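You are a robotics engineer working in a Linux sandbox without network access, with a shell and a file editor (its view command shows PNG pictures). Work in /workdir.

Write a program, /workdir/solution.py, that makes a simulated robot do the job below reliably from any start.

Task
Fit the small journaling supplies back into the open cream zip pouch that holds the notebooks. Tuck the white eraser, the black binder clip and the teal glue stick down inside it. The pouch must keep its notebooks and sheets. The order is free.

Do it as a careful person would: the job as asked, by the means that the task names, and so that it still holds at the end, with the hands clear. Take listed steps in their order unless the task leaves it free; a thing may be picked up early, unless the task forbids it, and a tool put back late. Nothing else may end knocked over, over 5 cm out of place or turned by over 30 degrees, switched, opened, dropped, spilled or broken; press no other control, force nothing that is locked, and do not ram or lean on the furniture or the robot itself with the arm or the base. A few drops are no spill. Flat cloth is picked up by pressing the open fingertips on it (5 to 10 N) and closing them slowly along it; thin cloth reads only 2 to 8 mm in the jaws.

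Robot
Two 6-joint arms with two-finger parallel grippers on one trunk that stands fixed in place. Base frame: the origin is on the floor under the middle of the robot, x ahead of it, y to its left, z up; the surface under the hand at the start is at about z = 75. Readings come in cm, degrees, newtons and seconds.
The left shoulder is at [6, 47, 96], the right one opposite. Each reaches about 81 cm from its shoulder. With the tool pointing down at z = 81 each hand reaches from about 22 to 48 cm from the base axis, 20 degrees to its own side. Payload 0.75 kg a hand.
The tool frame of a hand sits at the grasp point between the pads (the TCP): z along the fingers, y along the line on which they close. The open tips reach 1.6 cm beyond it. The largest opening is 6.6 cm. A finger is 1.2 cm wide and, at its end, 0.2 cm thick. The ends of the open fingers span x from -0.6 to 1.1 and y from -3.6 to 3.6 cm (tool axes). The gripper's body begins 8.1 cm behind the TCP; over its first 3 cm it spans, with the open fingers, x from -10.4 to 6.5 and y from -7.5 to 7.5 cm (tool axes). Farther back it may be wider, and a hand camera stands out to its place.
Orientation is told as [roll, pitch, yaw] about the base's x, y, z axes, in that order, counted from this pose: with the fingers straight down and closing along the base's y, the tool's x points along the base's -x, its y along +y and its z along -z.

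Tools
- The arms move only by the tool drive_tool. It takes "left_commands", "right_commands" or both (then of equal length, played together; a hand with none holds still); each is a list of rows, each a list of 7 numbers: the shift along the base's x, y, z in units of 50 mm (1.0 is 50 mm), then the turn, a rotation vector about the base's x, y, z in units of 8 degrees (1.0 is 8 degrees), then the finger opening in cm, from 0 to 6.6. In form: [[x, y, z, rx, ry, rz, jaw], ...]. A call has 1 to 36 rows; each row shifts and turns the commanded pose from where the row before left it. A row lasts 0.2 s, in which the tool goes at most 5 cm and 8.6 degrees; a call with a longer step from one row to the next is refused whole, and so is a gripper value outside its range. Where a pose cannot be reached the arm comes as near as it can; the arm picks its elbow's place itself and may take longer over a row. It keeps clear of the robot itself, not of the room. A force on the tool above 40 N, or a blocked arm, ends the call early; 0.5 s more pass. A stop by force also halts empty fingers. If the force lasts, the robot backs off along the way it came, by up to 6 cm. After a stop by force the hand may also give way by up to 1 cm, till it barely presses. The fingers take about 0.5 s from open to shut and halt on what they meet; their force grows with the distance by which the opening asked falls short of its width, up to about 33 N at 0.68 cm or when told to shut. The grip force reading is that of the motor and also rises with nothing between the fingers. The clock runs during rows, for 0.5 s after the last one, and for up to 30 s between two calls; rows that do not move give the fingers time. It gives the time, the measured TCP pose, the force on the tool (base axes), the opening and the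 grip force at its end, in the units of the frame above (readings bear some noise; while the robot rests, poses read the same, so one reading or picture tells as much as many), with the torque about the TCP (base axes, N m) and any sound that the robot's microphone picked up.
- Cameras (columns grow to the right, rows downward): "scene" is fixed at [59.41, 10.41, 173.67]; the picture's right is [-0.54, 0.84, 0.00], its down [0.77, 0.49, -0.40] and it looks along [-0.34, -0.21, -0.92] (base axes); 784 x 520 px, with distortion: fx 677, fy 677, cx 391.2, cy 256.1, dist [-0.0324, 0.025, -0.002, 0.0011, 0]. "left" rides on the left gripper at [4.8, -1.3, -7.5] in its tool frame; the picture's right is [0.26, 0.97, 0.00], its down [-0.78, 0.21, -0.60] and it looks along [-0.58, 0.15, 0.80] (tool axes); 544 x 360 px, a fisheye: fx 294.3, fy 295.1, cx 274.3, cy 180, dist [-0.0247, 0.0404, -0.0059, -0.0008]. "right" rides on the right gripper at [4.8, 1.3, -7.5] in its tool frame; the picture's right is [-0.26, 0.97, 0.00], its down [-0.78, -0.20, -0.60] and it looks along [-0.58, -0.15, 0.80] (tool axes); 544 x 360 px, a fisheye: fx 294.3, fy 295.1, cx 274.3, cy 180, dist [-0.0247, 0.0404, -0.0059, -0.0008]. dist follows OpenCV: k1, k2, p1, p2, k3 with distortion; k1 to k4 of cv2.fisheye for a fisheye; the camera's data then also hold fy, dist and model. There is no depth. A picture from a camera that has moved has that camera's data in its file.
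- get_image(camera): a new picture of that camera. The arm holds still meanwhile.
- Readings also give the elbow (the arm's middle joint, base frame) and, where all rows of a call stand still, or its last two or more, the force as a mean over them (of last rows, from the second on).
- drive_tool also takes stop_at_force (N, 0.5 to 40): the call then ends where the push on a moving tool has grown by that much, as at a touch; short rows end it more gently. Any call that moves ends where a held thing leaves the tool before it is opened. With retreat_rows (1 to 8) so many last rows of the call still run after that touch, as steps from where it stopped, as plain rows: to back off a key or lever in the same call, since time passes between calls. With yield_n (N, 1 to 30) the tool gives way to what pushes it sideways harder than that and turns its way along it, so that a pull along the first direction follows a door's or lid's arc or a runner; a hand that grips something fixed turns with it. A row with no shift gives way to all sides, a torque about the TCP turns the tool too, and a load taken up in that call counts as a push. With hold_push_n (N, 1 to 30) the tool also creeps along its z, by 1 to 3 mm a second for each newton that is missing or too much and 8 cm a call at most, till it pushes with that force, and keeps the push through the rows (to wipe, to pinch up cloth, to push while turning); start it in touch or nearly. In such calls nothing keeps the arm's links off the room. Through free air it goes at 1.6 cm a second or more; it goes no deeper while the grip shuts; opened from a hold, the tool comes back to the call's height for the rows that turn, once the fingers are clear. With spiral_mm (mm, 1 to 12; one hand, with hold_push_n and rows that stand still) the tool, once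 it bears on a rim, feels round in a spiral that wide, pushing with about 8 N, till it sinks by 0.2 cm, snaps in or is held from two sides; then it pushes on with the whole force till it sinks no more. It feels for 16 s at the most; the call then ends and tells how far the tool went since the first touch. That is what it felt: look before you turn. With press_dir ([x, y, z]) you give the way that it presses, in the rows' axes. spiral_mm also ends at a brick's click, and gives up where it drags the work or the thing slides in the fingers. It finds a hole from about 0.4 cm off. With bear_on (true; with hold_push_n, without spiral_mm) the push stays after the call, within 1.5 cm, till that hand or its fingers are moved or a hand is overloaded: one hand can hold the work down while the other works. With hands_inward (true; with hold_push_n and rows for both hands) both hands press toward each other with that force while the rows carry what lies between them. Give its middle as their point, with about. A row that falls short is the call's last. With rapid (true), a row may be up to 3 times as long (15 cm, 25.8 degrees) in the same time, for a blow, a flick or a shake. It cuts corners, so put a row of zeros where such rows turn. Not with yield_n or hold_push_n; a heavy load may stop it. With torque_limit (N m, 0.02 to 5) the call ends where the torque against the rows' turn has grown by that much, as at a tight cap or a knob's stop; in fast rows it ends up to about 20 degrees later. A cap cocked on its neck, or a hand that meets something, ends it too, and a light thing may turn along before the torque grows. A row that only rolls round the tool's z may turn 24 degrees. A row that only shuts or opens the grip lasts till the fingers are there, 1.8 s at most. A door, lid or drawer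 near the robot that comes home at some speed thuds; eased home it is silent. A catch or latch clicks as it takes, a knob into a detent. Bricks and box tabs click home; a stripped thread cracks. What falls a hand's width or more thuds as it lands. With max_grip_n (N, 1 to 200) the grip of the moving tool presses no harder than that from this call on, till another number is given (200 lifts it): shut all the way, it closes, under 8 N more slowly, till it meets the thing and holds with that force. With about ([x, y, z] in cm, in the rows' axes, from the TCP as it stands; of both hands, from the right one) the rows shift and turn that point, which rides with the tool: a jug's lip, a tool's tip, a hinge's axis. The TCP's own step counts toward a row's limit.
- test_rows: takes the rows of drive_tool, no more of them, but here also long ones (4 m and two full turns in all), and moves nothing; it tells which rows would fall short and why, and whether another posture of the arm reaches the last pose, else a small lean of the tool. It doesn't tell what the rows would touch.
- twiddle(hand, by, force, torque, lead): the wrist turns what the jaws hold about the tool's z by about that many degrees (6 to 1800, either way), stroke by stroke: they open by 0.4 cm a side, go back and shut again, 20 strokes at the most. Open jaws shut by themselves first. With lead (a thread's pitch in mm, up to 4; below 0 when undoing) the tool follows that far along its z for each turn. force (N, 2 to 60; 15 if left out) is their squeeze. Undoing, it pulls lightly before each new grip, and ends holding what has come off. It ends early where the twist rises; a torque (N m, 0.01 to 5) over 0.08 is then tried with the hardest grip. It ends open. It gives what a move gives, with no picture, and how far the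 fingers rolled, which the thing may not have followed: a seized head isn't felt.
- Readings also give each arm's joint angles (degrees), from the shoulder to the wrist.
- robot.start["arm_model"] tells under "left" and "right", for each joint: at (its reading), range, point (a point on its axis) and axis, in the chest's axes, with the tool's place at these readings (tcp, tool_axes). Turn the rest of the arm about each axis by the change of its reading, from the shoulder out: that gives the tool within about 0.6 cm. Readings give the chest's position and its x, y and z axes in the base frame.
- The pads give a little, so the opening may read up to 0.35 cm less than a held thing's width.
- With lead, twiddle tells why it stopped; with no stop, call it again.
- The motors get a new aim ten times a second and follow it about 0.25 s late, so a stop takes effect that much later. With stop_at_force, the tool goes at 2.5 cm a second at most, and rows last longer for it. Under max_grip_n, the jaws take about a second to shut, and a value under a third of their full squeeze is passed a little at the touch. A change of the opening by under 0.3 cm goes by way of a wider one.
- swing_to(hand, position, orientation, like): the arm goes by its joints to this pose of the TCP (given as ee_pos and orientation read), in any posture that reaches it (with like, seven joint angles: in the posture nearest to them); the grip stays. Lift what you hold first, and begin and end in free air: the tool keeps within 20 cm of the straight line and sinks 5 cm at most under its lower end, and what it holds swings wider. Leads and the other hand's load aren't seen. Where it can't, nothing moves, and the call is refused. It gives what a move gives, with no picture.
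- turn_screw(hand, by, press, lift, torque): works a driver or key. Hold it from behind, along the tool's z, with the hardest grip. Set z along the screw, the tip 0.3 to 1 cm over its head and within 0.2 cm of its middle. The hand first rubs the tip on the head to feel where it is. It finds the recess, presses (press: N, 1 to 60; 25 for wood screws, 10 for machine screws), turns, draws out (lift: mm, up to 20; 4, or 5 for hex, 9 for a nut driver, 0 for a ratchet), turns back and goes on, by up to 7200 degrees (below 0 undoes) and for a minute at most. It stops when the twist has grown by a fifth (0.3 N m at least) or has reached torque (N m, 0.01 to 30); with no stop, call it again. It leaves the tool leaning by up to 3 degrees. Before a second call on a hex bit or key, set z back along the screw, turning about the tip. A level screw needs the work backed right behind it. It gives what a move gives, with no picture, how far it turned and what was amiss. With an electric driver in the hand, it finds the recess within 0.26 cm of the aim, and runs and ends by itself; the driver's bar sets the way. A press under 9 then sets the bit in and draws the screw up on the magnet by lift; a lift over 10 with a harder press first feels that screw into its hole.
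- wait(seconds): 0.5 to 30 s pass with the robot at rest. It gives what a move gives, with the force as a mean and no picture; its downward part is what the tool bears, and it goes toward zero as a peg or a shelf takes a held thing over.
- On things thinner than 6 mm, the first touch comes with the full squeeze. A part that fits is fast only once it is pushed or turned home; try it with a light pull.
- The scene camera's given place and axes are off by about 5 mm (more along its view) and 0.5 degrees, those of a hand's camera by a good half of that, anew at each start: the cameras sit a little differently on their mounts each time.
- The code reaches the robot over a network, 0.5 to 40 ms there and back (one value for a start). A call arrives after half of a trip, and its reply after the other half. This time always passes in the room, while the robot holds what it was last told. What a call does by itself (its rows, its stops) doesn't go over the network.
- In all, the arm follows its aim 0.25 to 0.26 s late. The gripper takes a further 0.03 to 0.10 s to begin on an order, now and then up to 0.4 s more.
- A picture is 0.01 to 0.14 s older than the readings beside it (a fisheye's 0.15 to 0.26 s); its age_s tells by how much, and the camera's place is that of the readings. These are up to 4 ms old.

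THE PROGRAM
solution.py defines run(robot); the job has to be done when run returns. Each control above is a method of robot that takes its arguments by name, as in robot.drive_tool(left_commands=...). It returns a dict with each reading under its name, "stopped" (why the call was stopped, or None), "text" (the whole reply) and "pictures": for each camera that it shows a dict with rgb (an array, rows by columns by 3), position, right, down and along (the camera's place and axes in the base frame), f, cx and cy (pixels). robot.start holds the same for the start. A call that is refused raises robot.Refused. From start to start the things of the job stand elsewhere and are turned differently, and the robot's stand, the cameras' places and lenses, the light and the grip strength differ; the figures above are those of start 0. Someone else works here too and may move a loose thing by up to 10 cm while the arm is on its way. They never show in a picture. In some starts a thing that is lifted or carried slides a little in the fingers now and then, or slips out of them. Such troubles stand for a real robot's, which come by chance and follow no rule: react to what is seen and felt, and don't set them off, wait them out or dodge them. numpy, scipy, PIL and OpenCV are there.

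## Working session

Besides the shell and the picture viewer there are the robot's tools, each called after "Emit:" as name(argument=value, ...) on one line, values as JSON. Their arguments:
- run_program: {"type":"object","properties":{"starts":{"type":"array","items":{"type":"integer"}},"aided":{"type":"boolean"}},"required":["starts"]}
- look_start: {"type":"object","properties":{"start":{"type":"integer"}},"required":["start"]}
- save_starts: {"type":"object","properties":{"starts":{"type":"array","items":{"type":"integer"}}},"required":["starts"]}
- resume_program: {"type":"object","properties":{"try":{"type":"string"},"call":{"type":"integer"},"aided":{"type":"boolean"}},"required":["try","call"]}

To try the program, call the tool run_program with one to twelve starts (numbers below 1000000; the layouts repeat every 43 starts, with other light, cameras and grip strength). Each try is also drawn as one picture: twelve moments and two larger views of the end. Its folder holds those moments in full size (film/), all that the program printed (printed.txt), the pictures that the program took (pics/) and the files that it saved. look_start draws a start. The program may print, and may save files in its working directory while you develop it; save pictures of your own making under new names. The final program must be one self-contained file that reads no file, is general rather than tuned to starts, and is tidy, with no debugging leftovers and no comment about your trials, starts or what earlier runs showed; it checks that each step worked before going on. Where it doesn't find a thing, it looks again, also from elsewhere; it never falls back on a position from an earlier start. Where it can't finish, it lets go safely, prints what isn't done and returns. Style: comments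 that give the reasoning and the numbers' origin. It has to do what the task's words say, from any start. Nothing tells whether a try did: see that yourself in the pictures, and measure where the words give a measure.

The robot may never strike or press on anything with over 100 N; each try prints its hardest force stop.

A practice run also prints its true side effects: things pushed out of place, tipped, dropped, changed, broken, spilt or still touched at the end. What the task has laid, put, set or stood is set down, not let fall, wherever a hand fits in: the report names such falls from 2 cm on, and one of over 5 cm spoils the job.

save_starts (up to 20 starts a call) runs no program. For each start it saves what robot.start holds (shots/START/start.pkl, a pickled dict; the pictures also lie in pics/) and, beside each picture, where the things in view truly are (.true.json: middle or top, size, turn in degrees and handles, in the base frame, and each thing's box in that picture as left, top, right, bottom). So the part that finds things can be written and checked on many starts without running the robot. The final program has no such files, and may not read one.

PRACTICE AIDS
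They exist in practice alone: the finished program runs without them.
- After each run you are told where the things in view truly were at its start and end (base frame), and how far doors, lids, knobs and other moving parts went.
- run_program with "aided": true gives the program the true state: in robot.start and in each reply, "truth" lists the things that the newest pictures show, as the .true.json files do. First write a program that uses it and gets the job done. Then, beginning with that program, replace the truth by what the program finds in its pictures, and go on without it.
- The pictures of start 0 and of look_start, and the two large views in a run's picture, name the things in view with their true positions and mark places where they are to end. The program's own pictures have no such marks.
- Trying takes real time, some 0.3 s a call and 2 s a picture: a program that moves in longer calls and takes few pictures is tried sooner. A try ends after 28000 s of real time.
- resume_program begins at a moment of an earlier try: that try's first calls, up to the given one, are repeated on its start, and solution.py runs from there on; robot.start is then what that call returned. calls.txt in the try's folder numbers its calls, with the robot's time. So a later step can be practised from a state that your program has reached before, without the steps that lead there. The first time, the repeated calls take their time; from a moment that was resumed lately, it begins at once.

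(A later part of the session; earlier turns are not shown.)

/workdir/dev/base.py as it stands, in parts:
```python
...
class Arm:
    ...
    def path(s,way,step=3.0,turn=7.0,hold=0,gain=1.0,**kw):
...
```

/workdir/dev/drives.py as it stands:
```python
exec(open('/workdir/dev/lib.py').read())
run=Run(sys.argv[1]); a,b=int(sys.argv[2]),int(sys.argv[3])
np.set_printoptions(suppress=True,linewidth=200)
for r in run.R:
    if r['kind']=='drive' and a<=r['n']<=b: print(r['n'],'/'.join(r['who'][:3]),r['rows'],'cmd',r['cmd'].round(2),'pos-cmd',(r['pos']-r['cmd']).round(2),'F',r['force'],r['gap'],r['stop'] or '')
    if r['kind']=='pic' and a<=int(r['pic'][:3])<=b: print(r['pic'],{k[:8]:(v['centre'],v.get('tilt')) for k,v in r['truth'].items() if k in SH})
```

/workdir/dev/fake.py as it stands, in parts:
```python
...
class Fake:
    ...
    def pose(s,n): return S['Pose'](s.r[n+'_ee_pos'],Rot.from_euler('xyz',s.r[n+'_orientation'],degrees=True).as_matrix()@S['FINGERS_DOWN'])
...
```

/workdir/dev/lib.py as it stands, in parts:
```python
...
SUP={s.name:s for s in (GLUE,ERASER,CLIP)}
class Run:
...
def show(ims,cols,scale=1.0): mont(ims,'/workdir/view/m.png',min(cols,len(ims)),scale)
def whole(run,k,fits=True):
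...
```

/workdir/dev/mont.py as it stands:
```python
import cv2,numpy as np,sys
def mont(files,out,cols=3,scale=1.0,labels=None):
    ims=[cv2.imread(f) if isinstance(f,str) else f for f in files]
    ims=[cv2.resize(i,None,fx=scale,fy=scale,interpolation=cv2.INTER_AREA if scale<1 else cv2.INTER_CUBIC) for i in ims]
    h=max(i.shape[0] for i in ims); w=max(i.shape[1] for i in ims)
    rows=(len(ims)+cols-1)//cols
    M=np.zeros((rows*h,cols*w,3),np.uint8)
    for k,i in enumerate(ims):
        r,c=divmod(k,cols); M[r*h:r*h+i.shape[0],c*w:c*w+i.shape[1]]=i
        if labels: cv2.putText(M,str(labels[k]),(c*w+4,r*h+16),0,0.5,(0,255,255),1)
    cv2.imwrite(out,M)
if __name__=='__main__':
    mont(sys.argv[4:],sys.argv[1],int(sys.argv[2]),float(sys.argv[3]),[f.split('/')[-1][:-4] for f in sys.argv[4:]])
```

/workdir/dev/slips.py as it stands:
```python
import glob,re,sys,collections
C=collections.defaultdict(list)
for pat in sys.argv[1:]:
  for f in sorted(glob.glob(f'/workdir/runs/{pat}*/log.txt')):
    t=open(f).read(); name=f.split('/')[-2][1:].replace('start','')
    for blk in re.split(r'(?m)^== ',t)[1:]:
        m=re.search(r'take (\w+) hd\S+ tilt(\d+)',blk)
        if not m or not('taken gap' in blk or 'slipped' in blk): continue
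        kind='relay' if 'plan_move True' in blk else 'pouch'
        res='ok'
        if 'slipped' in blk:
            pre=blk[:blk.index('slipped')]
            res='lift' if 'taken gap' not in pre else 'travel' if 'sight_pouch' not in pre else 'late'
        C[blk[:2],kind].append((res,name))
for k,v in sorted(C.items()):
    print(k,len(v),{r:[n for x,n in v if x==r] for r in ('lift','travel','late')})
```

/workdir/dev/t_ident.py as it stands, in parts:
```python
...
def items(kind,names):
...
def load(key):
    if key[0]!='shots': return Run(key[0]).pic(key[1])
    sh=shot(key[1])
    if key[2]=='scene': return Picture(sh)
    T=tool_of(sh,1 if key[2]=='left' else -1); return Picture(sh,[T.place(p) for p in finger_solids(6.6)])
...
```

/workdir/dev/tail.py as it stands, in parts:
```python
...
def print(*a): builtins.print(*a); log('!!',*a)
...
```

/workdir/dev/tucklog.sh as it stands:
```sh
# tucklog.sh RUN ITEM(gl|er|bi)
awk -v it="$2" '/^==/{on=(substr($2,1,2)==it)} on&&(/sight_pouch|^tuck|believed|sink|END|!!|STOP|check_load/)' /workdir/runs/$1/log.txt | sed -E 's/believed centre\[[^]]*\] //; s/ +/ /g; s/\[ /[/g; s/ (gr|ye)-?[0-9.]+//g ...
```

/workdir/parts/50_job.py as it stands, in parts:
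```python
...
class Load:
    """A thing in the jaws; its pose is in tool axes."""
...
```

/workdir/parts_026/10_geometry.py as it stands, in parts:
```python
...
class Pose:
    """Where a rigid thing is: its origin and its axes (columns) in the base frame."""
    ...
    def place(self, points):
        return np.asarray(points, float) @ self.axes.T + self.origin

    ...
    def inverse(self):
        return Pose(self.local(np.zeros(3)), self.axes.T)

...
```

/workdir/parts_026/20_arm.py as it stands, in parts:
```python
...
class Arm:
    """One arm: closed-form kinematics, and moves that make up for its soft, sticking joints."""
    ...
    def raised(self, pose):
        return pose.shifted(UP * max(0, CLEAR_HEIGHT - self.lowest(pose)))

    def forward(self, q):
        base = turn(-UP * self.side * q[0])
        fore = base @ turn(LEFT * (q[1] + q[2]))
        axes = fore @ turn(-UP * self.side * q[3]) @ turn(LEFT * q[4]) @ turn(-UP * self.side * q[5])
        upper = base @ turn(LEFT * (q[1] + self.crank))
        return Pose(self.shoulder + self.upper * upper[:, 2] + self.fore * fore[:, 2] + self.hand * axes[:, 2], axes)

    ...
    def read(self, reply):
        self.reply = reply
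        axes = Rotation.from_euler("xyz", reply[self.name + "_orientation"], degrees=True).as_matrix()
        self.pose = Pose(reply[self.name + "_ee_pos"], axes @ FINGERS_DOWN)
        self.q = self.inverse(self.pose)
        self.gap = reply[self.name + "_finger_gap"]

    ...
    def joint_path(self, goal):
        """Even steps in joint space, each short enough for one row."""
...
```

```bash
cd /workdir; awk '/^== er/{on=1} on' runs/027_start44/log.txt | head -50 | cut -c1-170; python dev/slips.py 027; python dev/t_err.py bi 027;  python dev/t_err.py er 027
```

```text
== eraser t=89.3
  071_scene find_pouch ca q0.48 r0.00 v1.00 d[-0.  0. -0.] w[ 0. -0.  0.]
  071_scene cand er  true [22.1, 4.1, 75.6] -95.0
  074_left cand er 0.58/0.15@[21  3]* true [22.1, 4.1, 75.6] -95.0
  077_left cand er 0.62/0.39@[21  4]* true [22.1, 4.1, 75.6] -95.0
  077_left cand bi  
  071_scene sharpened er q0.57 r0.17 v1.00 d[ 0.4  2.  -0. ] w[ 0.  0. -1.]
  located [20.6  3.5 75.6] -95
  plan_move True 1.0 s
take left hd-128 tilt32 open4.2 cost25.4 comfort-5 q[ 58.  35. 106.  51.  40. -87.]
  080_left take er q0.61 r0.52 v0.88 d[-0.3  1.6  1.3] w[-1.  0.  0.]
  082_left take er q0.68 r0.66 v1.00 d[0.1 0.1 0. ] w[-2.  0. -1.]
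  084_left take er q0.59 r0.57 v1.00 d[ 0.   0.1 -0.2] w[ 1. -1.  0.]
   sink True
  taken gap 2.1 foot[-2.4  0.   2.7] tilt63
set_down [31. 12. 77.]
STOP 94 stopped in row 3 (left hand): the held thing left the tool; the commanded pose is now the measured one
!! eraser: it slipped out of the fingers
== eraser t=132.1
  100_scene find_pouch ca q0.47 r0.00 v1.00 d[0.2 0.  0. ] w[ 0.  0. -0.]
  100_scene cand er  true [9.0, -7.5, 14.6] -148.0
  103_right cand er  true [9.0, -7.5, 14.6] -148.0
  106_right cand er  true [9.0, -7.5, 14.6] -148.0
  109_right cand er  true [9.0, -7.5, 14.6] -148.0
  113_left cand er  
  117_right cand er  
  121_left cand er  true [9.0, -7.5, 14.6] -148.0
  124_left cand er  
  128_right cand er  
  132_left cand er  
  136_right cand er  
  140_left cand er  
!! eraser: it is not to be seen
== eraser t=229.9
  142_scene find_pouch ca q0.48 r0.00 v1.00 d[-0.1  0.   0. ] w[-0.  0. -0.]
  142_scene cand er  
  145_right cand er  
  149_left cand er  true [9.0, -7.5, 14.6] -148.0
  153_right cand er  true [9.0, -7.5, 14.6] -148.0
  157_left cand er 0.60/0.16@[41 31] 0.47/0.17@[21 17] 
  160_left cand er  
  164_right cand er  
  168_left cand er  true [9.0, -7.5, 14.6] -148.0
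  172_right cand er  true [9.0, -7.5, 14.6] -148.0
  175_right cand er 0.43/0.36@[ 39 -15] true [9.0, -7.5, 14.6] -148.0
  178_right cand er  true [9.0, -7.5, 14.6] -148.0
  182_left cand er 0.53/0.41@[62 56] 
  185_left cand er  
  189_right cand er 0.38/0.26@[ 35 -29] 
  192_right cand er  true [9.0, -7.5, 14.6] -148.0
('bi', 'pouch') 8 {'lift': [], 'travel': [], 'late': []}
('bi', 'relay') 4 {'lift': [], 'travel': [], 'late': []}
('er', 'pouch') 7 {'lift': [], 'travel': [], 'late': []}
('er', 'relay') 3 {'lift': [], 'travel': ['27_44'], 'late': []}
('gl', 'pouch') 9 {'lift': ['27_71'], 'travel': [], 'late': []}
27_start34 235_right  look[ 0.2 -0.7  0.3] q0.51 hover[-0.3 -0.0 -0.0] q0.47 v0.29 foot[-2.5 -0.0  3.6] t50 true t86
27_start37 218_right  look[-0.7  0.9  0.0] q0.53 hover[-0.5  0.8  0.2] q0.27 v0.25 foot[-3.5  0.3  3.7] t53 true t85
27_start39 248_right  look[-0.3  1.3 -0.8] q0.51 hover[ 0.3  1.2 -0.5] q0.39 v0.27 foot[-3.1  0.0  4.0] t52 true t82
27_start40 255_right  look[-0.1 -0.1 -0.8] q0.40 hover[-0.5 -0.5 -0.3] q0.16 v0.19 foot[-3.2  0.2  4.0] t52 true t83
27_start44 226_right  look[ 0.1  0.0 -0.7] q0.49 hover[ 0.6 -0.0 -0.1] q0.35 v0.25 foot[-3.0  0.2  4.1] t50 true t84
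27_start48 242_right  look[ 1.1 -0.7  0.6] q0.48 hover[ 1.9 -0.4  0.9] q0.35 v0.28 foot[-3.2  0.3  3.9] t53 true t79
27_start69 281_left   look[-0.1 -0.2 -1.0] q0.64 hover[-0.2  0.0 -0.1] q0.44 v0.28 foot[-3.0  0.0  4.0] t49 true t81
27_start71 281_left   look[ 1.2  0.8 -0.7] q0.51 hover[ 0.2 -0.0 -0.2] q0.39 v0.23 foot[-3.6  0.0  4.6] t52 true t90
[ 0.2  0.2 -0.4  0.2  0.1  0.0] [ 0.6  0.7  0.6  0.7  0.5  0.4]
27_start34 141_right  look[-0.5 -0.7  0.2] q0.51 hover[-0.5 -0.2  0.2] q0.34 v0.21 foot[-3.5 -0.0  4.5] t52 true t87
27_start37 125_right  look[-0.4  1.0 -0.7] q0.51 hover[-0.3  0.6 -0.4] q0.33 v0.21 foot[-3.8  0.2  4.4] t52 true t94
27_start39 116_right  look[-0.1  0.6 -0.7] q0.53 hover[-0.3  0.2 -0.6] q0.23 v0.24 foot[-3.3 -0.1  4.3] t52 true t91
27_start40 146_right  look[-0.1 -0.6 -1.1] q0.41 hover[-1.2  0.2 -0.4] q0.11 v0.19 foot[-4.1  0.3  4.8] t53 true t90
27_start40 157_right  look[ 0.8  0.0 -1.6] q0.48 hover[ 0.4  0.1 -0.9] q0.16 v0.19 foot[-4.2  0.2  4.8] t54 true t91
27_start48 117_right  look[ 1.4 -1.0  0.4] q0.48 hover[ 1.6 -0.6  0.2] q0.22 v0.18 foot[-3.8  0.4  4.4] t53 true t86
27_start69 132_left   look[ 0.5  0.4 -0.8] q0.57 hover[-0.2  0.1 -0.2] q0.42 v0.22 foot[-3.2  0.0  4.4] t50 true t88
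27_start71 141_left   look[ 1.1 -0.2 -1.4] q0.55 hover[-0.7  0.3 -0.4] q0.14 v0.10 foot[-3.9 -0.3  4.8] t50 true t90
[ 0.4 -0.1 -0.7 -0.1  0.1 -0.3] [ 0.7  0.7  0.7  0.8  0.3  0.4]
```

View /workdir/runs/027_start44/film.png

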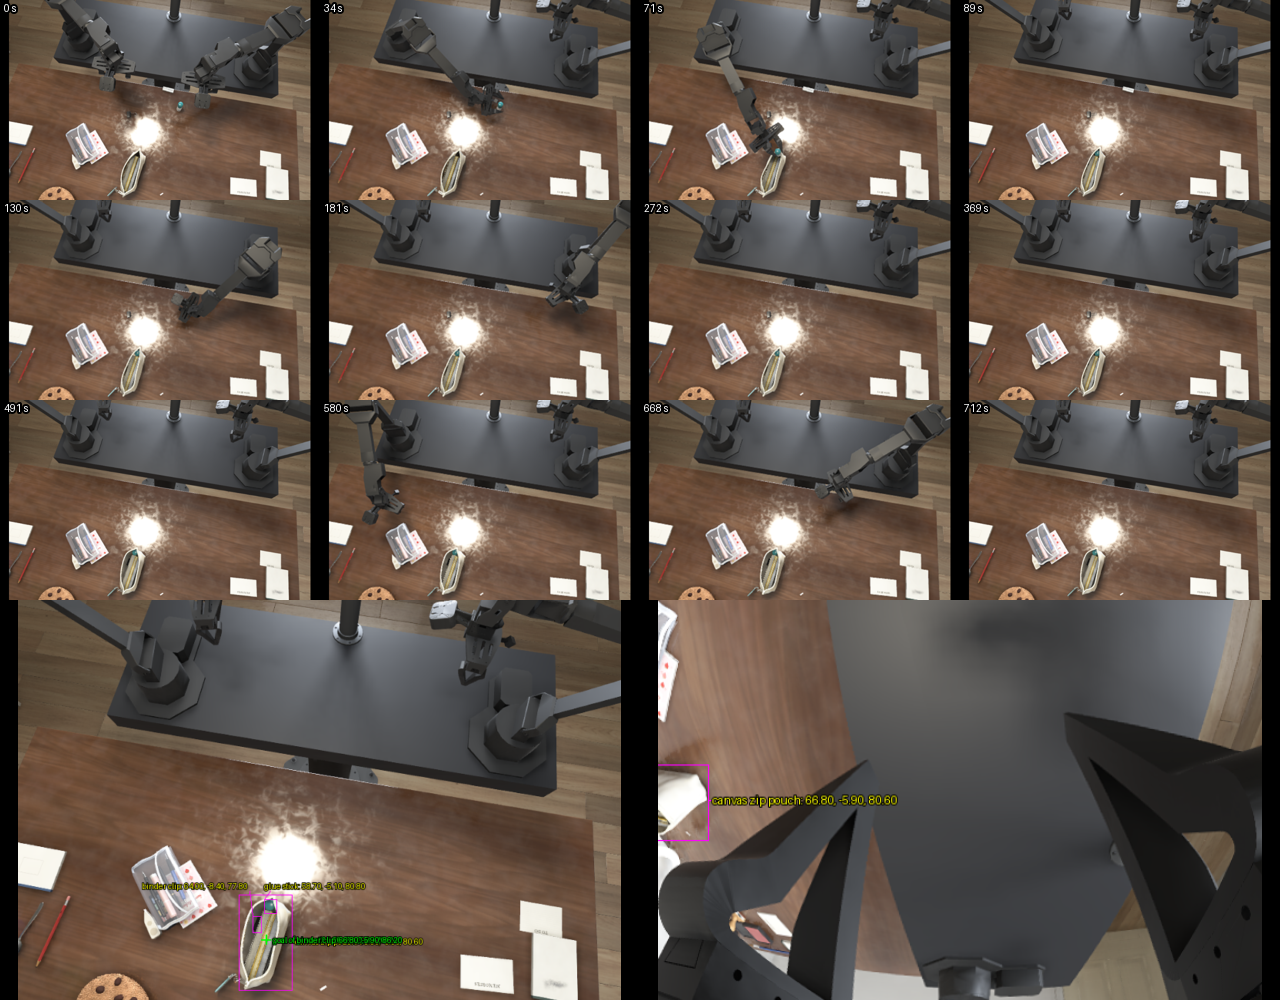

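```bash
cd /workdir && python dev/drives.py 027_start44 78 98; cat > /tmp/v.py <<'E'
exec(open('/workdir/dev/lib.py').read())
run=Run('027_start44')
show([whole(run,k) for k in ('077_left','080_left','082_left','084_left')],2)
E
python /tmp/v.py; python - <<'E'
import glob,json
xs=[]
for f in sorted(glob.glob('/workdir/shots/*/pics/000_scene.true.json')):
    d=json.load(open(f)); d=d if isinstance(d,list) else d.get('things',d)
    for t in d:
        if t['name'] in('eraser','binder clip','glue stick') and t['centre'][0]<28: print(f.split('/')[3],t['name'],t['centre'],t['yaw'])
E
```

```text
78 follow/swing/<genexpr> 6 cmd [21.85  5.62 92.3 ] pos-cmd [-0.12  0.15  0.57] F [-0.6 -1.3  5. ] 4.2 
79 follow/line/g 7 cmd [21.73  6.05 81.81] pos-cmd [-0.06  0.13  0.57] F [ 2.7 -2.8  4.8] 4.2 
080_left {'glue sti': ([58.8, -4.4, 80.7], 2), 'canvas z': ([66.9, -5.5, 80.6], None), 'eraser': ([22.1, 4.1, 75.6], 0), 'binder c': ([39.3, -12.8, 75.8], 0)}
81 follow/line/g 4 cmd [23.01  4.43 80.32] pos-cmd [-0.39  0.41  0.24] F [-10.   11.8   2.8] 4.2 
082_left {'glue sti': ([58.8, -4.4, 80.7], 2), 'canvas z': ([66.9, -5.5, 80.6], None), 'eraser': ([22.1, 4.1, 75.6], 0), 'binder c': ([39.3, -12.8, 75.8], 0)}
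83 follow/line/g 7 cmd [22.79  3.2  78.36] pos-cmd [-0.15  0.54  0.2 ] F [-8.5 11.6  4.4] 4.2 
084_left {'glue sti': ([58.8, -4.4, 80.7], 2), 'canvas z': ([66.9, -5.5, 80.6], None), 'eraser': ([22.1, 4.1, 75.6], 0), 'binder c': ([39.3, -12.8, 75.8], 0)}
85 follow/bob/g 1 cmd [22.75  3.25 78.21] pos-cmd [-0.11  0.44  0.35] F [-4.   5.4  4. ] 4.2 
86 follow/bob/g 1 cmd [22.72  3.3  78.05] pos-cmd [-0.1   0.47  0.32] F [-5.2  7.1  4.9] 4.2 
87 follow/bob/g 1 cmd [22.68  3.35 77.9 ] pos-cmd [-0.13  0.46  0.28] F [-6.7  8.9  4.3] 4.2 
88 follow/bob/g 1 cmd [22.65  3.41 77.74] pos-cmd [-0.11  0.4   0.35] F [-3.1  5.7  5.3] 4.2 
89 follow/bob/g 1 cmd [22.61  3.46 77.59] pos-cmd [-0.09  0.4   0.36] F [-1.7  4.4  5.1] 4.2 
90 follow/bob/g 1 cmd [22.61  3.46 77.59] pos-cmd [-0.1   0.4   0.35] F [-0.8  4.5  4. ] 4.2 
91 <genexpr>/set_jaws/take 1 cmd [22.61  3.46 77.59] pos-cmd [-0.11  0.39  0.35] F [-3.5  5.3  3.5] 2.1 
92 follow/line/g 4 cmd [22.82  3.22 82.13] pos-cmd [-0.32  0.72 -1.26] F [ 2.5 -4.5 -8.2] 2.1 
93 follow/line/g 7 cmd [22.77  3.34 93.97] pos-cmd [-0.24  0.43 -1.51] F [-1.2  1.2 -8.3] 0.0 
94 follow/swing/<genexpr> 4 cmd [31.42 12.02 93.76] pos-cmd [-6.86 -6.4  -0.64] F [-8.4 11.2  0.6] 0.0 stopped in row 3 (left hand): the held thing left the tool; the commanded pose is now the measured one
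95 follow/swing/<genexpr> 4 cmd [31.13 12.43 93.15] pos-cmd [ 0.07 -0.64 -0.79] F [ 12.7 -11.7  -3.4] 0.0 
96 follow/line/g 8 cmd [31.22 12.7  78.82] pos-cmd [ 0.03 -0.59  0.6 ] F [ 2.5 -2.8  5.5] 0.0 
97 <genexpr>/set_jaws/recover 1 cmd [31.22 12.7  78.82] pos-cmd [ 0.01 -0.56  0.54] F [-0.6  0.7  3.5] 1.5 
98 follow/line/g 8 cmd [31.45 12.54 93.7 ] pos-cmd [-0.31 -0.27 -1.28] F [-2.3  0.1 -8.5] 1.5 
1 eraser [22.1, 4.1, 75.6] -95.0
11 binder clip [23.5, 7.0, 75.8] -79.0
12 binder clip [21.8, -13.8, 75.8] 155.0
13 binder clip [27.0, -27.3, 75.8] -53.0
17 binder clip [22.8, -21.2, 75.8] -75.0
18 eraser [27.0, 17.4, 75.6] -27.0
19 binder clip [24.5, 1.0, 75.8] -47.0
2 eraser [22.7, 17.5, 75.6] -91.0
21 binder clip [24.8, -28.6, 75.8] 118.0
22 glue stick [26.8, 17.7, 79.8] -149.0
22 binder clip [27.7, 5.2, 75.8] 131.0
25 binder clip [25.5, 8.2, 75.8] -179.0
28 eraser [24.3, 8.4, 75.6] -148.0
29 binder clip [26.5, -22.4, 75.8] -142.0
30 eraser [26.2, 8.4, 75.6] 34.0
30 binder clip [25.2, -9.6, 75.8] 72.0
34 binder clip [24.5, -17.0, 75.8] 147.0
36 binder clip [27.5, -4.5, 75.8] 172.0
4 glue stick [20.8, 18.6, 79.8] -147.0
4 eraser [23.3, 6.3, 75.6] 97.0
40 glue stick [23.6, 10.3, 79.8] 41.0
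41 glue stick [24.1, 27.8, 79.8] 51.0
41 eraser [23.9, 10.9, 75.6] -172.0
42 binder clip [20.7, -11.7, 75.8] 127.0
44 eraser [22.1, 4.1, 75.6] -95.0
45 eraser [22.7, 17.5, 75.6] -91.0
47 glue stick [20.8, 18.6, 79.8] -147.0
47 eraser [23.3, 6.3, 75.6] 97.0
48 binder clip [25.3, -25.8, 75.8] 146.0
5 binder clip [25.3, -25.8, 75.8] 146.0
51 eraser [27.1, 2.6, 75.6] -158.0
52 eraser [24.8, 11.2, 75.6] 82.0
54 binder clip [23.5, 7.0, 75.8] -79.0
55 binder clip [21.8, -13.8, 75.8] 155.0
56 binder clip [27.0, -27.3, 75.8] -53.0
8 eraser [27.1, 2.6, 75.6] -158.0
9 eraser [24.8, 11.2, 75.6] 82.0
```

View /workdir/view/m.png

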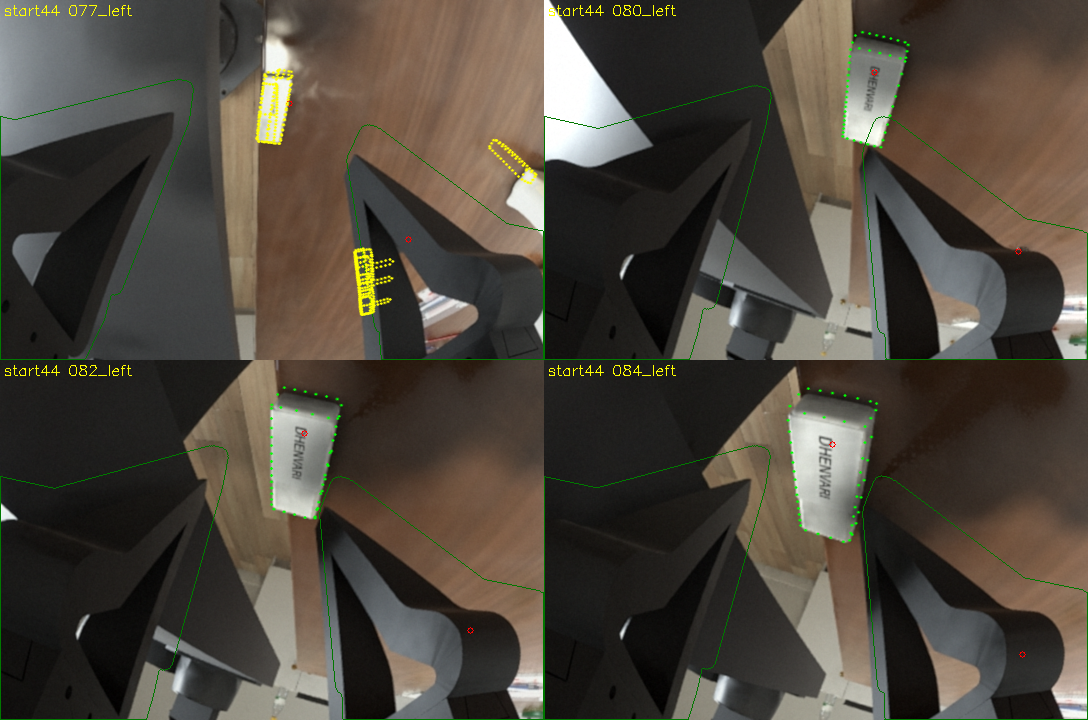

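```bash
cd /workdir && cat > /tmp/sw.py <<'E'
exec(open('/workdir/dev/lib.py').read())
import os
np.set_printoptions(suppress=True,precision=0)
st=pickle.load(open('/workdir/shots/0/start.pkl','rb')) if os.path.exists('/workdir/shots/0/start.pkl') else pickle.load(open(sorted(glob.glob('/workdir/shots/*/start.pkl'))[0],'rb'))
class R: start=st
arms={n:Arm(R,n) for n in('left','right')}
for d in sorted(glob.glob('/workdir/runs/02[67]_*')):
    run=Run(os.path.basename(d)); ks=[k for k in run.pics]
    tk={f['pic'] for f in run.fits if f['who']=='take'}
    for a,b in zip(ks,ks[1:]):
        if a in tk and run.pics[b]['load'] and b[4:]==a[4:]:
            arm=arms[a[4:]]; n,lp=run.pics[b]['load']; arm.load=Load(SUP[n],Pose(*lp)); arm.jaw=0
            A,B=Pose(*run.pics[a]['tool']),Pose(*run.pics[b]['tool'])
            arm.q=arm.inverse(arm.raised(A)); path=[arm.q]+arm.joint_path(arm.inverse(B))
            X=np.array([arm.forward(q).place(arm.load.pose.origin) for q in path])
            print(run.name,a,n[:2],X[0],'minx',X[X[:,0].argmin()],'maxz',X[:,2].max().round(),len(path))
E
python /tmp/sw.py
```

```text
026_start21 014_right gl [37. 15. 95.] minx [37. 15. 95.] maxz 98.0 48
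026_start21 081_right er [ 33. -14.  92.] minx [ 33. -14.  92.] maxz 93.0 28
026_start21 237_right er [ 54. -18.  91.] minx [ 54. -18.  91.] maxz 94.0 23
026_start21 351_right bi [ 33. -34.  92.] minx [ 33. -34.  92.] maxz 93.0 35
026_start21 629_right er [ 54. -17.  92.] minx [ 54. -17.  92.] maxz 93.0 23
026_start25 013_left gl [31. 30. 95.] minx [31. 30. 95.] maxz 96.0 34
026_start25 196_left er [40. 20. 92.] minx [40. 20. 89.] maxz 94.0 18
026_start25 291_left bi [25.  8. 92.] minx [25.  8. 92.] maxz 93.0 26
026_start25 569_left bi [25.  8. 92.] minx [25.  8. 92.] maxz 93.0 25
026_start29 014_right gl [32. 18. 95.] minx [32. 18. 95.] maxz 96.0 12
026_start29 194_right gl [50. -7. 92.] minx [50. -7. 92.] maxz 95.0 27
026_start29 299_right er [ 34. -10.  92.] minx [ 34. -10.  92.] maxz 94.0 27
026_start29 515_right bi [ 34. -25.  92.] minx [ 34. -25.  92.] maxz 93.0 14
026_start29 790_right er [ 52. -21.  92.] minx [ 52. -21.  92.] maxz 93.0 27
026_start30 013_left gl [51. 22. 95.] minx [50. 21. 94.] maxz 95.0 43
026_start30 321_right bi [ 33. -11.  91.] minx [ 33. -11.  91.] maxz 93.0 32
026_start30 588_right bi [ 31. -11.  91.] minx [ 31. -11.  91.] maxz 93.0 32
026_start32 014_right gl [46. -3. 95.] minx [46. -3. 95.] maxz 95.0 44
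026_start32 079_right er [ 47. -10.  92.] minx [ 47. -10.  89.] maxz 93.0 19
026_start32 330_right bi [ 32. -23.  92.] minx [ 32. -23.  92.] maxz 93.0 16
026_start32 452_right er [ 44. -13.  92.] minx [ 44. -13.  92.] maxz 94.0 19
026_start33 033_right gl [49.  9. 95.] minx [49.  9. 95.] maxz 97.0 47
026_start33 121_right er [33.  1. 91.] minx [33.  1. 91.] maxz 94.0 25
026_start33 253_right er [ 54. -27.  91.] minx [ 54. -27.  91.] maxz 93.0 22
026_start33 327_right bi [ 31. -16.  92.] minx [ 31. -16.  92.] maxz 93.0 17
026_start33 459_right er [ 54. -27.  91.] minx [ 54. -27.  91.] maxz 93.0 22
026_start36 013_left gl [48. 27. 95.] minx [48. 27. 95.] maxz 95.0 43
026_start36 110_left er [39. 16. 91.] minx [39. 16. 91.] maxz 93.0 27
026_start36 202_left bi [27. -5. 92.] minx [27. -5. 92.] maxz 93.0 25
026_start38 040_right gl [42.  5. 95.] minx [42.  5. 95.] maxz 95.0 45
026_start38 175_right er [46. -8. 91.] minx [46. -8. 91.] maxz 93.0 25
026_start38 269_right bi [31. -9. 92.] minx [31. -9. 92.] maxz 93.0 25
026_start38 543_right bi [31. -8. 92.] minx [31. -8. 92.] maxz 93.0 26
027_start34 013_left gl [40. 20. 95.] minx [40. 19. 95.] maxz 95.0 42
027_start34 128_right er [36. 11. 91.] minx [36. 11. 91.] maxz 93.0 26
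027_start34 217_right bi [ 24. -16.  92.] minx [ 24. -16.  92.] maxz 93.0 42
027_start37 013_left gl [57. 12. 95.] minx [56.  8. 93.] maxz 95.0 44
027_start37 109_right er [39. -2. 91.] minx [39. -2. 91.] maxz 93.0 25
027_start37 203_right bi [ 37. -23.  92.] minx [ 37. -23.  92.] maxz 93.0 22
027_start39 021_left gl [43. 26. 95.] minx [43. 26. 95.] maxz 95.0 43
027_start39 101_right er [39.  5. 91.] minx [39.  5. 91.] maxz 94.0 18
027_start39 234_right bi [ 38. -17.  92.] minx [ 38. -17.  92.] maxz 93.0 14
027_start40 014_right gl [24. 10. 95.] minx [24. 10. 95.] maxz 95.0 12
027_start40 129_right er [36.  2. 91.] minx [36.  2. 91.] maxz 93.0 28
027_start40 239_right bi [ 35. -25.  92.] minx [ 35. -25.  92.] maxz 93.0 32
027_start44 014_right gl [32. 12. 95.] minx [32. 12. 95.] maxz 95.0 10
027_start44 211_right bi [ 40. -12.  92.] minx [ 40. -12.  92.] maxz 93.0 27
027_start48 014_right gl [46.  4. 95.] minx [46.  4. 95.] maxz 95.0 45
027_start48 103_right er [32. -4. 91.] minx [32. -4. 91.] maxz 93.0 23
027_start48 228_right bi [ 42. -24.  92.] minx [ 42. -24.  92.] maxz 93.0 14
027_start69 030_left gl [36. 28. 95.] minx [36. 28. 95.] maxz 96.0 4
027_start69 116_left er [33.  3. 91.] minx [33.  3. 91.] maxz 94.0 19
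027_start69 265_left bi [36.  0. 92.] minx [36.  0. 92.] maxz 93.0 30
027_start71 030_left gl [43. 38. 95.] minx [43. 38. 95.] maxz 97.0 41
027_start71 124_left er [25.  8. 91.] minx [25.  8. 91.] maxz 93.0 29
027_start71 265_left bi [37. -6. 92.] minx [37. -6. 92.] maxz 93.0 17
```

```bash
cd /workdir && cat > /tmp/k.py <<'E'
exec(open('/workdir/dev/lib.py').read())
import os
for name in ['026_start29']:
    run=Run(name); last=None
    for k,r in run.pics.items():
        t=r['truth'].get('kraft card')
        if t and (last is None or np.linalg.norm(np.array(t['centre'])-last)>0.35):
            last=np.array(t['centre']); print(k,t['centre'],t.get('corners'),r['truth'].get('canvas zip pouch',{}).get('centre'),r['load'] and r['load'][0])
for d in sorted(glob.glob('/workdir/runs/027*')):
    run=Run(os.path.basename(d)); ts=[r['truth']['kraft card'] for r in run.pics.values() if 'kraft card' in r['truth']]
    print(run.name,(np.array(ts[-1]['centre'])-ts[0]['centre']).round(1))
E
python /tmp/k.py; for s in 48 69; do grep -B6 "no longer" runs/027_start$s/log.txt | grep -v "cand\|sharpened" | cut -c1-130; done
```

```text
021_right [66.6, -8.2, 80.7] [[71.1, -8.5, 86.3], [62.2, -7.4, 86.3], [62.2, -7.8, 75.1], [71.1, -8.9, 75.1]] [67.1, -5.5, 80.8] glue stick
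650_right [66.6, -8.6, 80.7] [[71.1, -8.6, 75.2], [62.2, -7.8, 75.1], [62.0, -8.5, 86.3], [71.0, -8.9, 85.0]] [66.9, -5.7, 80.6] binder clip
661_right [66.9, -8.8, 80.7] [[71.5, -8.6, 75.1], [62.5, -8.1, 75.1], [62.4, -9.0, 86.2], [71.4, -9.0, 84.9]] [66.9, -5.8, 80.5] binder clip
857_right [66.9, -9.3, 80.6] [[71.4, -8.7, 75.1], [62.4, -8.1, 75.1], [62.3, -10.0, 86.1], [71.3, -10.1, 86.2]] [66.8, -6.1, 80.6] eraser
869_right [66.8, -9.7, 80.6] [[71.4, -8.8, 75.1], [62.4, -8.1, 75.1], [62.2, -10.6, 86.0], [71.2, -10.7, 86.1]] [66.8, -6.4, 80.6] eraser
913_right [66.9, -10.1, 80.5] [[71.4, -8.7, 75.1], [62.5, -8.1, 75.2], [62.5, -10.8, 86.1], [71.4, -11.4, 84.4]] [66.8, -6.6, 80.5] eraser
928_right [66.9, -10.9, 79.7] [[71.5, -8.6, 75.1], [62.5, -8.0, 75.1], [62.3, -12.2, 83.6], [71.3, -11.7, 79.5]] [66.7, -6.9, 80.3] eraser
933_right [66.5, -11.0, 79.4] [[71.5, -8.9, 75.1], [62.6, -7.6, 75.1], [61.7, -11.7, 83.1], [70.8, -12.0, 80.7]] [66.6, -7.2, 80.3] None
027_start34 [ 0.2 -1.2 -0.1]
027_start37 [ 0.3 -1.2  0. ]
027_start39 [ 0.2 -1.4  0. ]
027_start40 [ 0.1 -1.1  0.1]
027_start44 [-0.1 -1.   0. ]
027_start48 [-0.2 -1.   0. ]
027_start69 [ 0.4 -0.7  0.1]
027_start71 [ 0.1 -0.9  0. ]
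  located [39.6 -6.8 75.6] 70
take right hd84 tilt38 open6.0 cost7.0 comfort28 q[  39.   37.  106.   73.   27. -109.]
  079_right take er q0.67 r0.79 v1.00 d[ 1.  -1.1  1.3] w[ 2.  0. -2.]
  081_right take er q0.01 r-0.13 v1.00 d[-0.1 -0.2 -0.6] w[-0. -0. -0.]
!! eraser: it is no longer where it was
  located [34.1  1.1 75.6] -133
take left hd-133 tilt38 open6.0 cost0.0 comfort35 q[  43.   52.   74.   44.   63. -113.]
  091_left take er q0.32 r-0.05 v1.00 d[ 0.3 -0.8  1.5] w[-0. -3.  0.]
!! eraser: it is no longer where it was
--
  located [34.1  1.1 75.6] -133
take left hd-133 tilt38 open6.0 cost0.0 comfort22 q[  43.   52.   73.   43.   64. -114.]
  101_left take er q0.29 r-0.04 v1.00 d[ 0.4 -0.7  1.5] w[ 0. -3.  1.]
!! eraser: it is no longer where it was
--
  located [43.9 -0.2 75.8] -105
take left hd-105 tilt38 open6.6 cost0.0 comfort33 q[ 38.  54.  68.  47.  51. -95.]
  250_left take bi q0.59 r0.61 v0.73 d[ 1.  -4.5  1. ] w[-2.  1.  1.]
  250_left take bi q0.41 r0.61 v0.81 d[ 0.4 -0.2 -0. ] w[ 2. -1. -4.]
  252_left take bi q0.11 r-0.43 v1.00 d[-0.4  0.1 -1. ] w[1. 0. 1.]
!! binder clip: it is no longer where it was
```

```bash
cd /workdir && sh dev/tucklog.sh 026_start29 er | tail -32; cat > /tmp/v.py <<'E'
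exec(open('/workdir/dev/lib.py').read())
run=Run('026_start29'); ks=[k for k in run.pics if 840<int(k[:3])<940]; print(ks)
show([whole(run,k) for k in ks[::2][:6]],3)
E
python /tmp/v.py
```

```text
!! eraser: the fingers met something
hit>STOP 763 stopped in row 1 (right hand): the force on the tool passed its limit at 40 N (the readings are from after the stop); the commanded pose 
hit>hit> 803_right sight_pouch ca q0.56 r0.00 v0.47 d[2.1 -2.7 -0.1] w[-0. 1. -4.]
 805_right sight_pouch ca q0.44 r0.00 v0.99 d[0.3 -0.2 0.5] w[2. -1. 0.]
 807_right check_load foot[-3.7 -0.1 5.2] tilt44 lean-1
 811_right sight_pouch ca q0.59 r0.00 v0.55 d[1.7 -2.8 -0. ] w[-0. 1. -3.]
 813_right sight_pouch ca q0.44 r0.00 v1.00 d[0.4 -0.3 0.6] w[1. -0. -1.]
 815_right check_load foot[-3.1 -0.6 6. ] tilt35 lean-5
 815_right sight_pouch ca q0.30 r0.00 v0.16 d[-1. 0.2 -0.9] w[0. 0. -0.]
 820_right sight_pouch ca q0.63 r0.00 v0.60 d[1.1 -2.9 -0.5] w[-1. 2. -3.]
 822_right sight_pouch ca q0.42 r0.00 v1.00 d[0.5 0.1 0.8] w[-0. -0. 1.]
 824_right check_load foot[-4. -0.7 6.7] tilt41 lean-5
 824_right sight_pouch ca q0.39 r0.00 v0.20 d[-0.4 0.1 -1. ] w[-0. 2. -1.]
tuck right q[31. 39. 66. 32. 28. 111.] tilt41 foot[-4. -0.7 6.7]
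 foot[-3.9 -0. 88.7] | er[-5. -0.6 92.2] t117 [89.1, 95.4] kr-3.3
 foot[2.2 -0.3 88.2] | er[1.3 -0.5 91.6] t117 [88.5, 94.7] kr-3.3
hit> foot[1.9 -0.6 85.5] | er[1.2 -0.8 88.9] t115 [85.8, 92.0] kr-3.3
 foot[1.9 -0.7 85.9] | er[1.2 -0.9 89.4] t115 [86.3, 92.5] kr-3.3
 foot[2.4 -3.3 85.7] | er[1.5 -3.4 89. ] t117 [85.8, 92.1] kr-3.8
hit> foot[2.3 -3.5 85. ] | er[1.5 -3.7 88.3] t116 [85.2, 91.4] kr-4.1
 foot[2.2 -3.6 85. ] | er[1.4 -3.7 88.4] t116 [85.3, 91.5] kr-4.2
 foot[2.4 -3.6 85.8] | er[1.6 -3.7 89.1] t116 [86.0, 92.2] kr-3.9
hit> foot[2.4 -4. 85. ] | er[1.6 -4.1 88.3] t116 [85.2, 91.4] kr-4.2
 foot[2.3 -4.1 85. ] | er[1.6 -4.2 88.3] t116 [85.2, 91.4] kr-4.3
 foot[2.4 -3.8 85.7] | er[1.6 -4. 89. ] t117 [85.9, 92.1] kr-4.0
hit> foot[2.4 -4. 84.9] | er[1.6 -4.1 88.3] t116 [85.1, 91.4] kr-4.2
 foot[2.1 -4.2 85. ] | er[1.4 -4.4 88.3] t116 [85.2, 91.5] kr-4.3
 foot[2.5 -4.3 85.8] | er[1.7 -4.4 89.1] t117 [86.0, 92.2] kr-4.1
FREE> foot[2.3 -4.5 84.2] | er[1.5 -4.6 87.5] t116 [84.3, 90.6] kr-4.6
FREE> foot[2.4 -4.8 79.6] | er[1.7 -3.3 82.9] t116 [79.8, 86.1] kr-3.9
 END gl[-8.2 -0.1 80.7] t20 [75.5, 85.8] | er[2.6 -2.7 77.5] t10 [76.5, 78.5] | bi[-3.4 -3.6 81.4] t100 [78.8, 83.9] [66.6, -7.2, 80.3]
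!! All three are in the pouch.
['851_right', '853_right', '857_right', '867_right', '869_right', '871_right', '882_right', '884_right', '886_right', '896_right', '898_right', '900_right', '913_right', '928_right', '933_right', '935_scene', '938_right']
```

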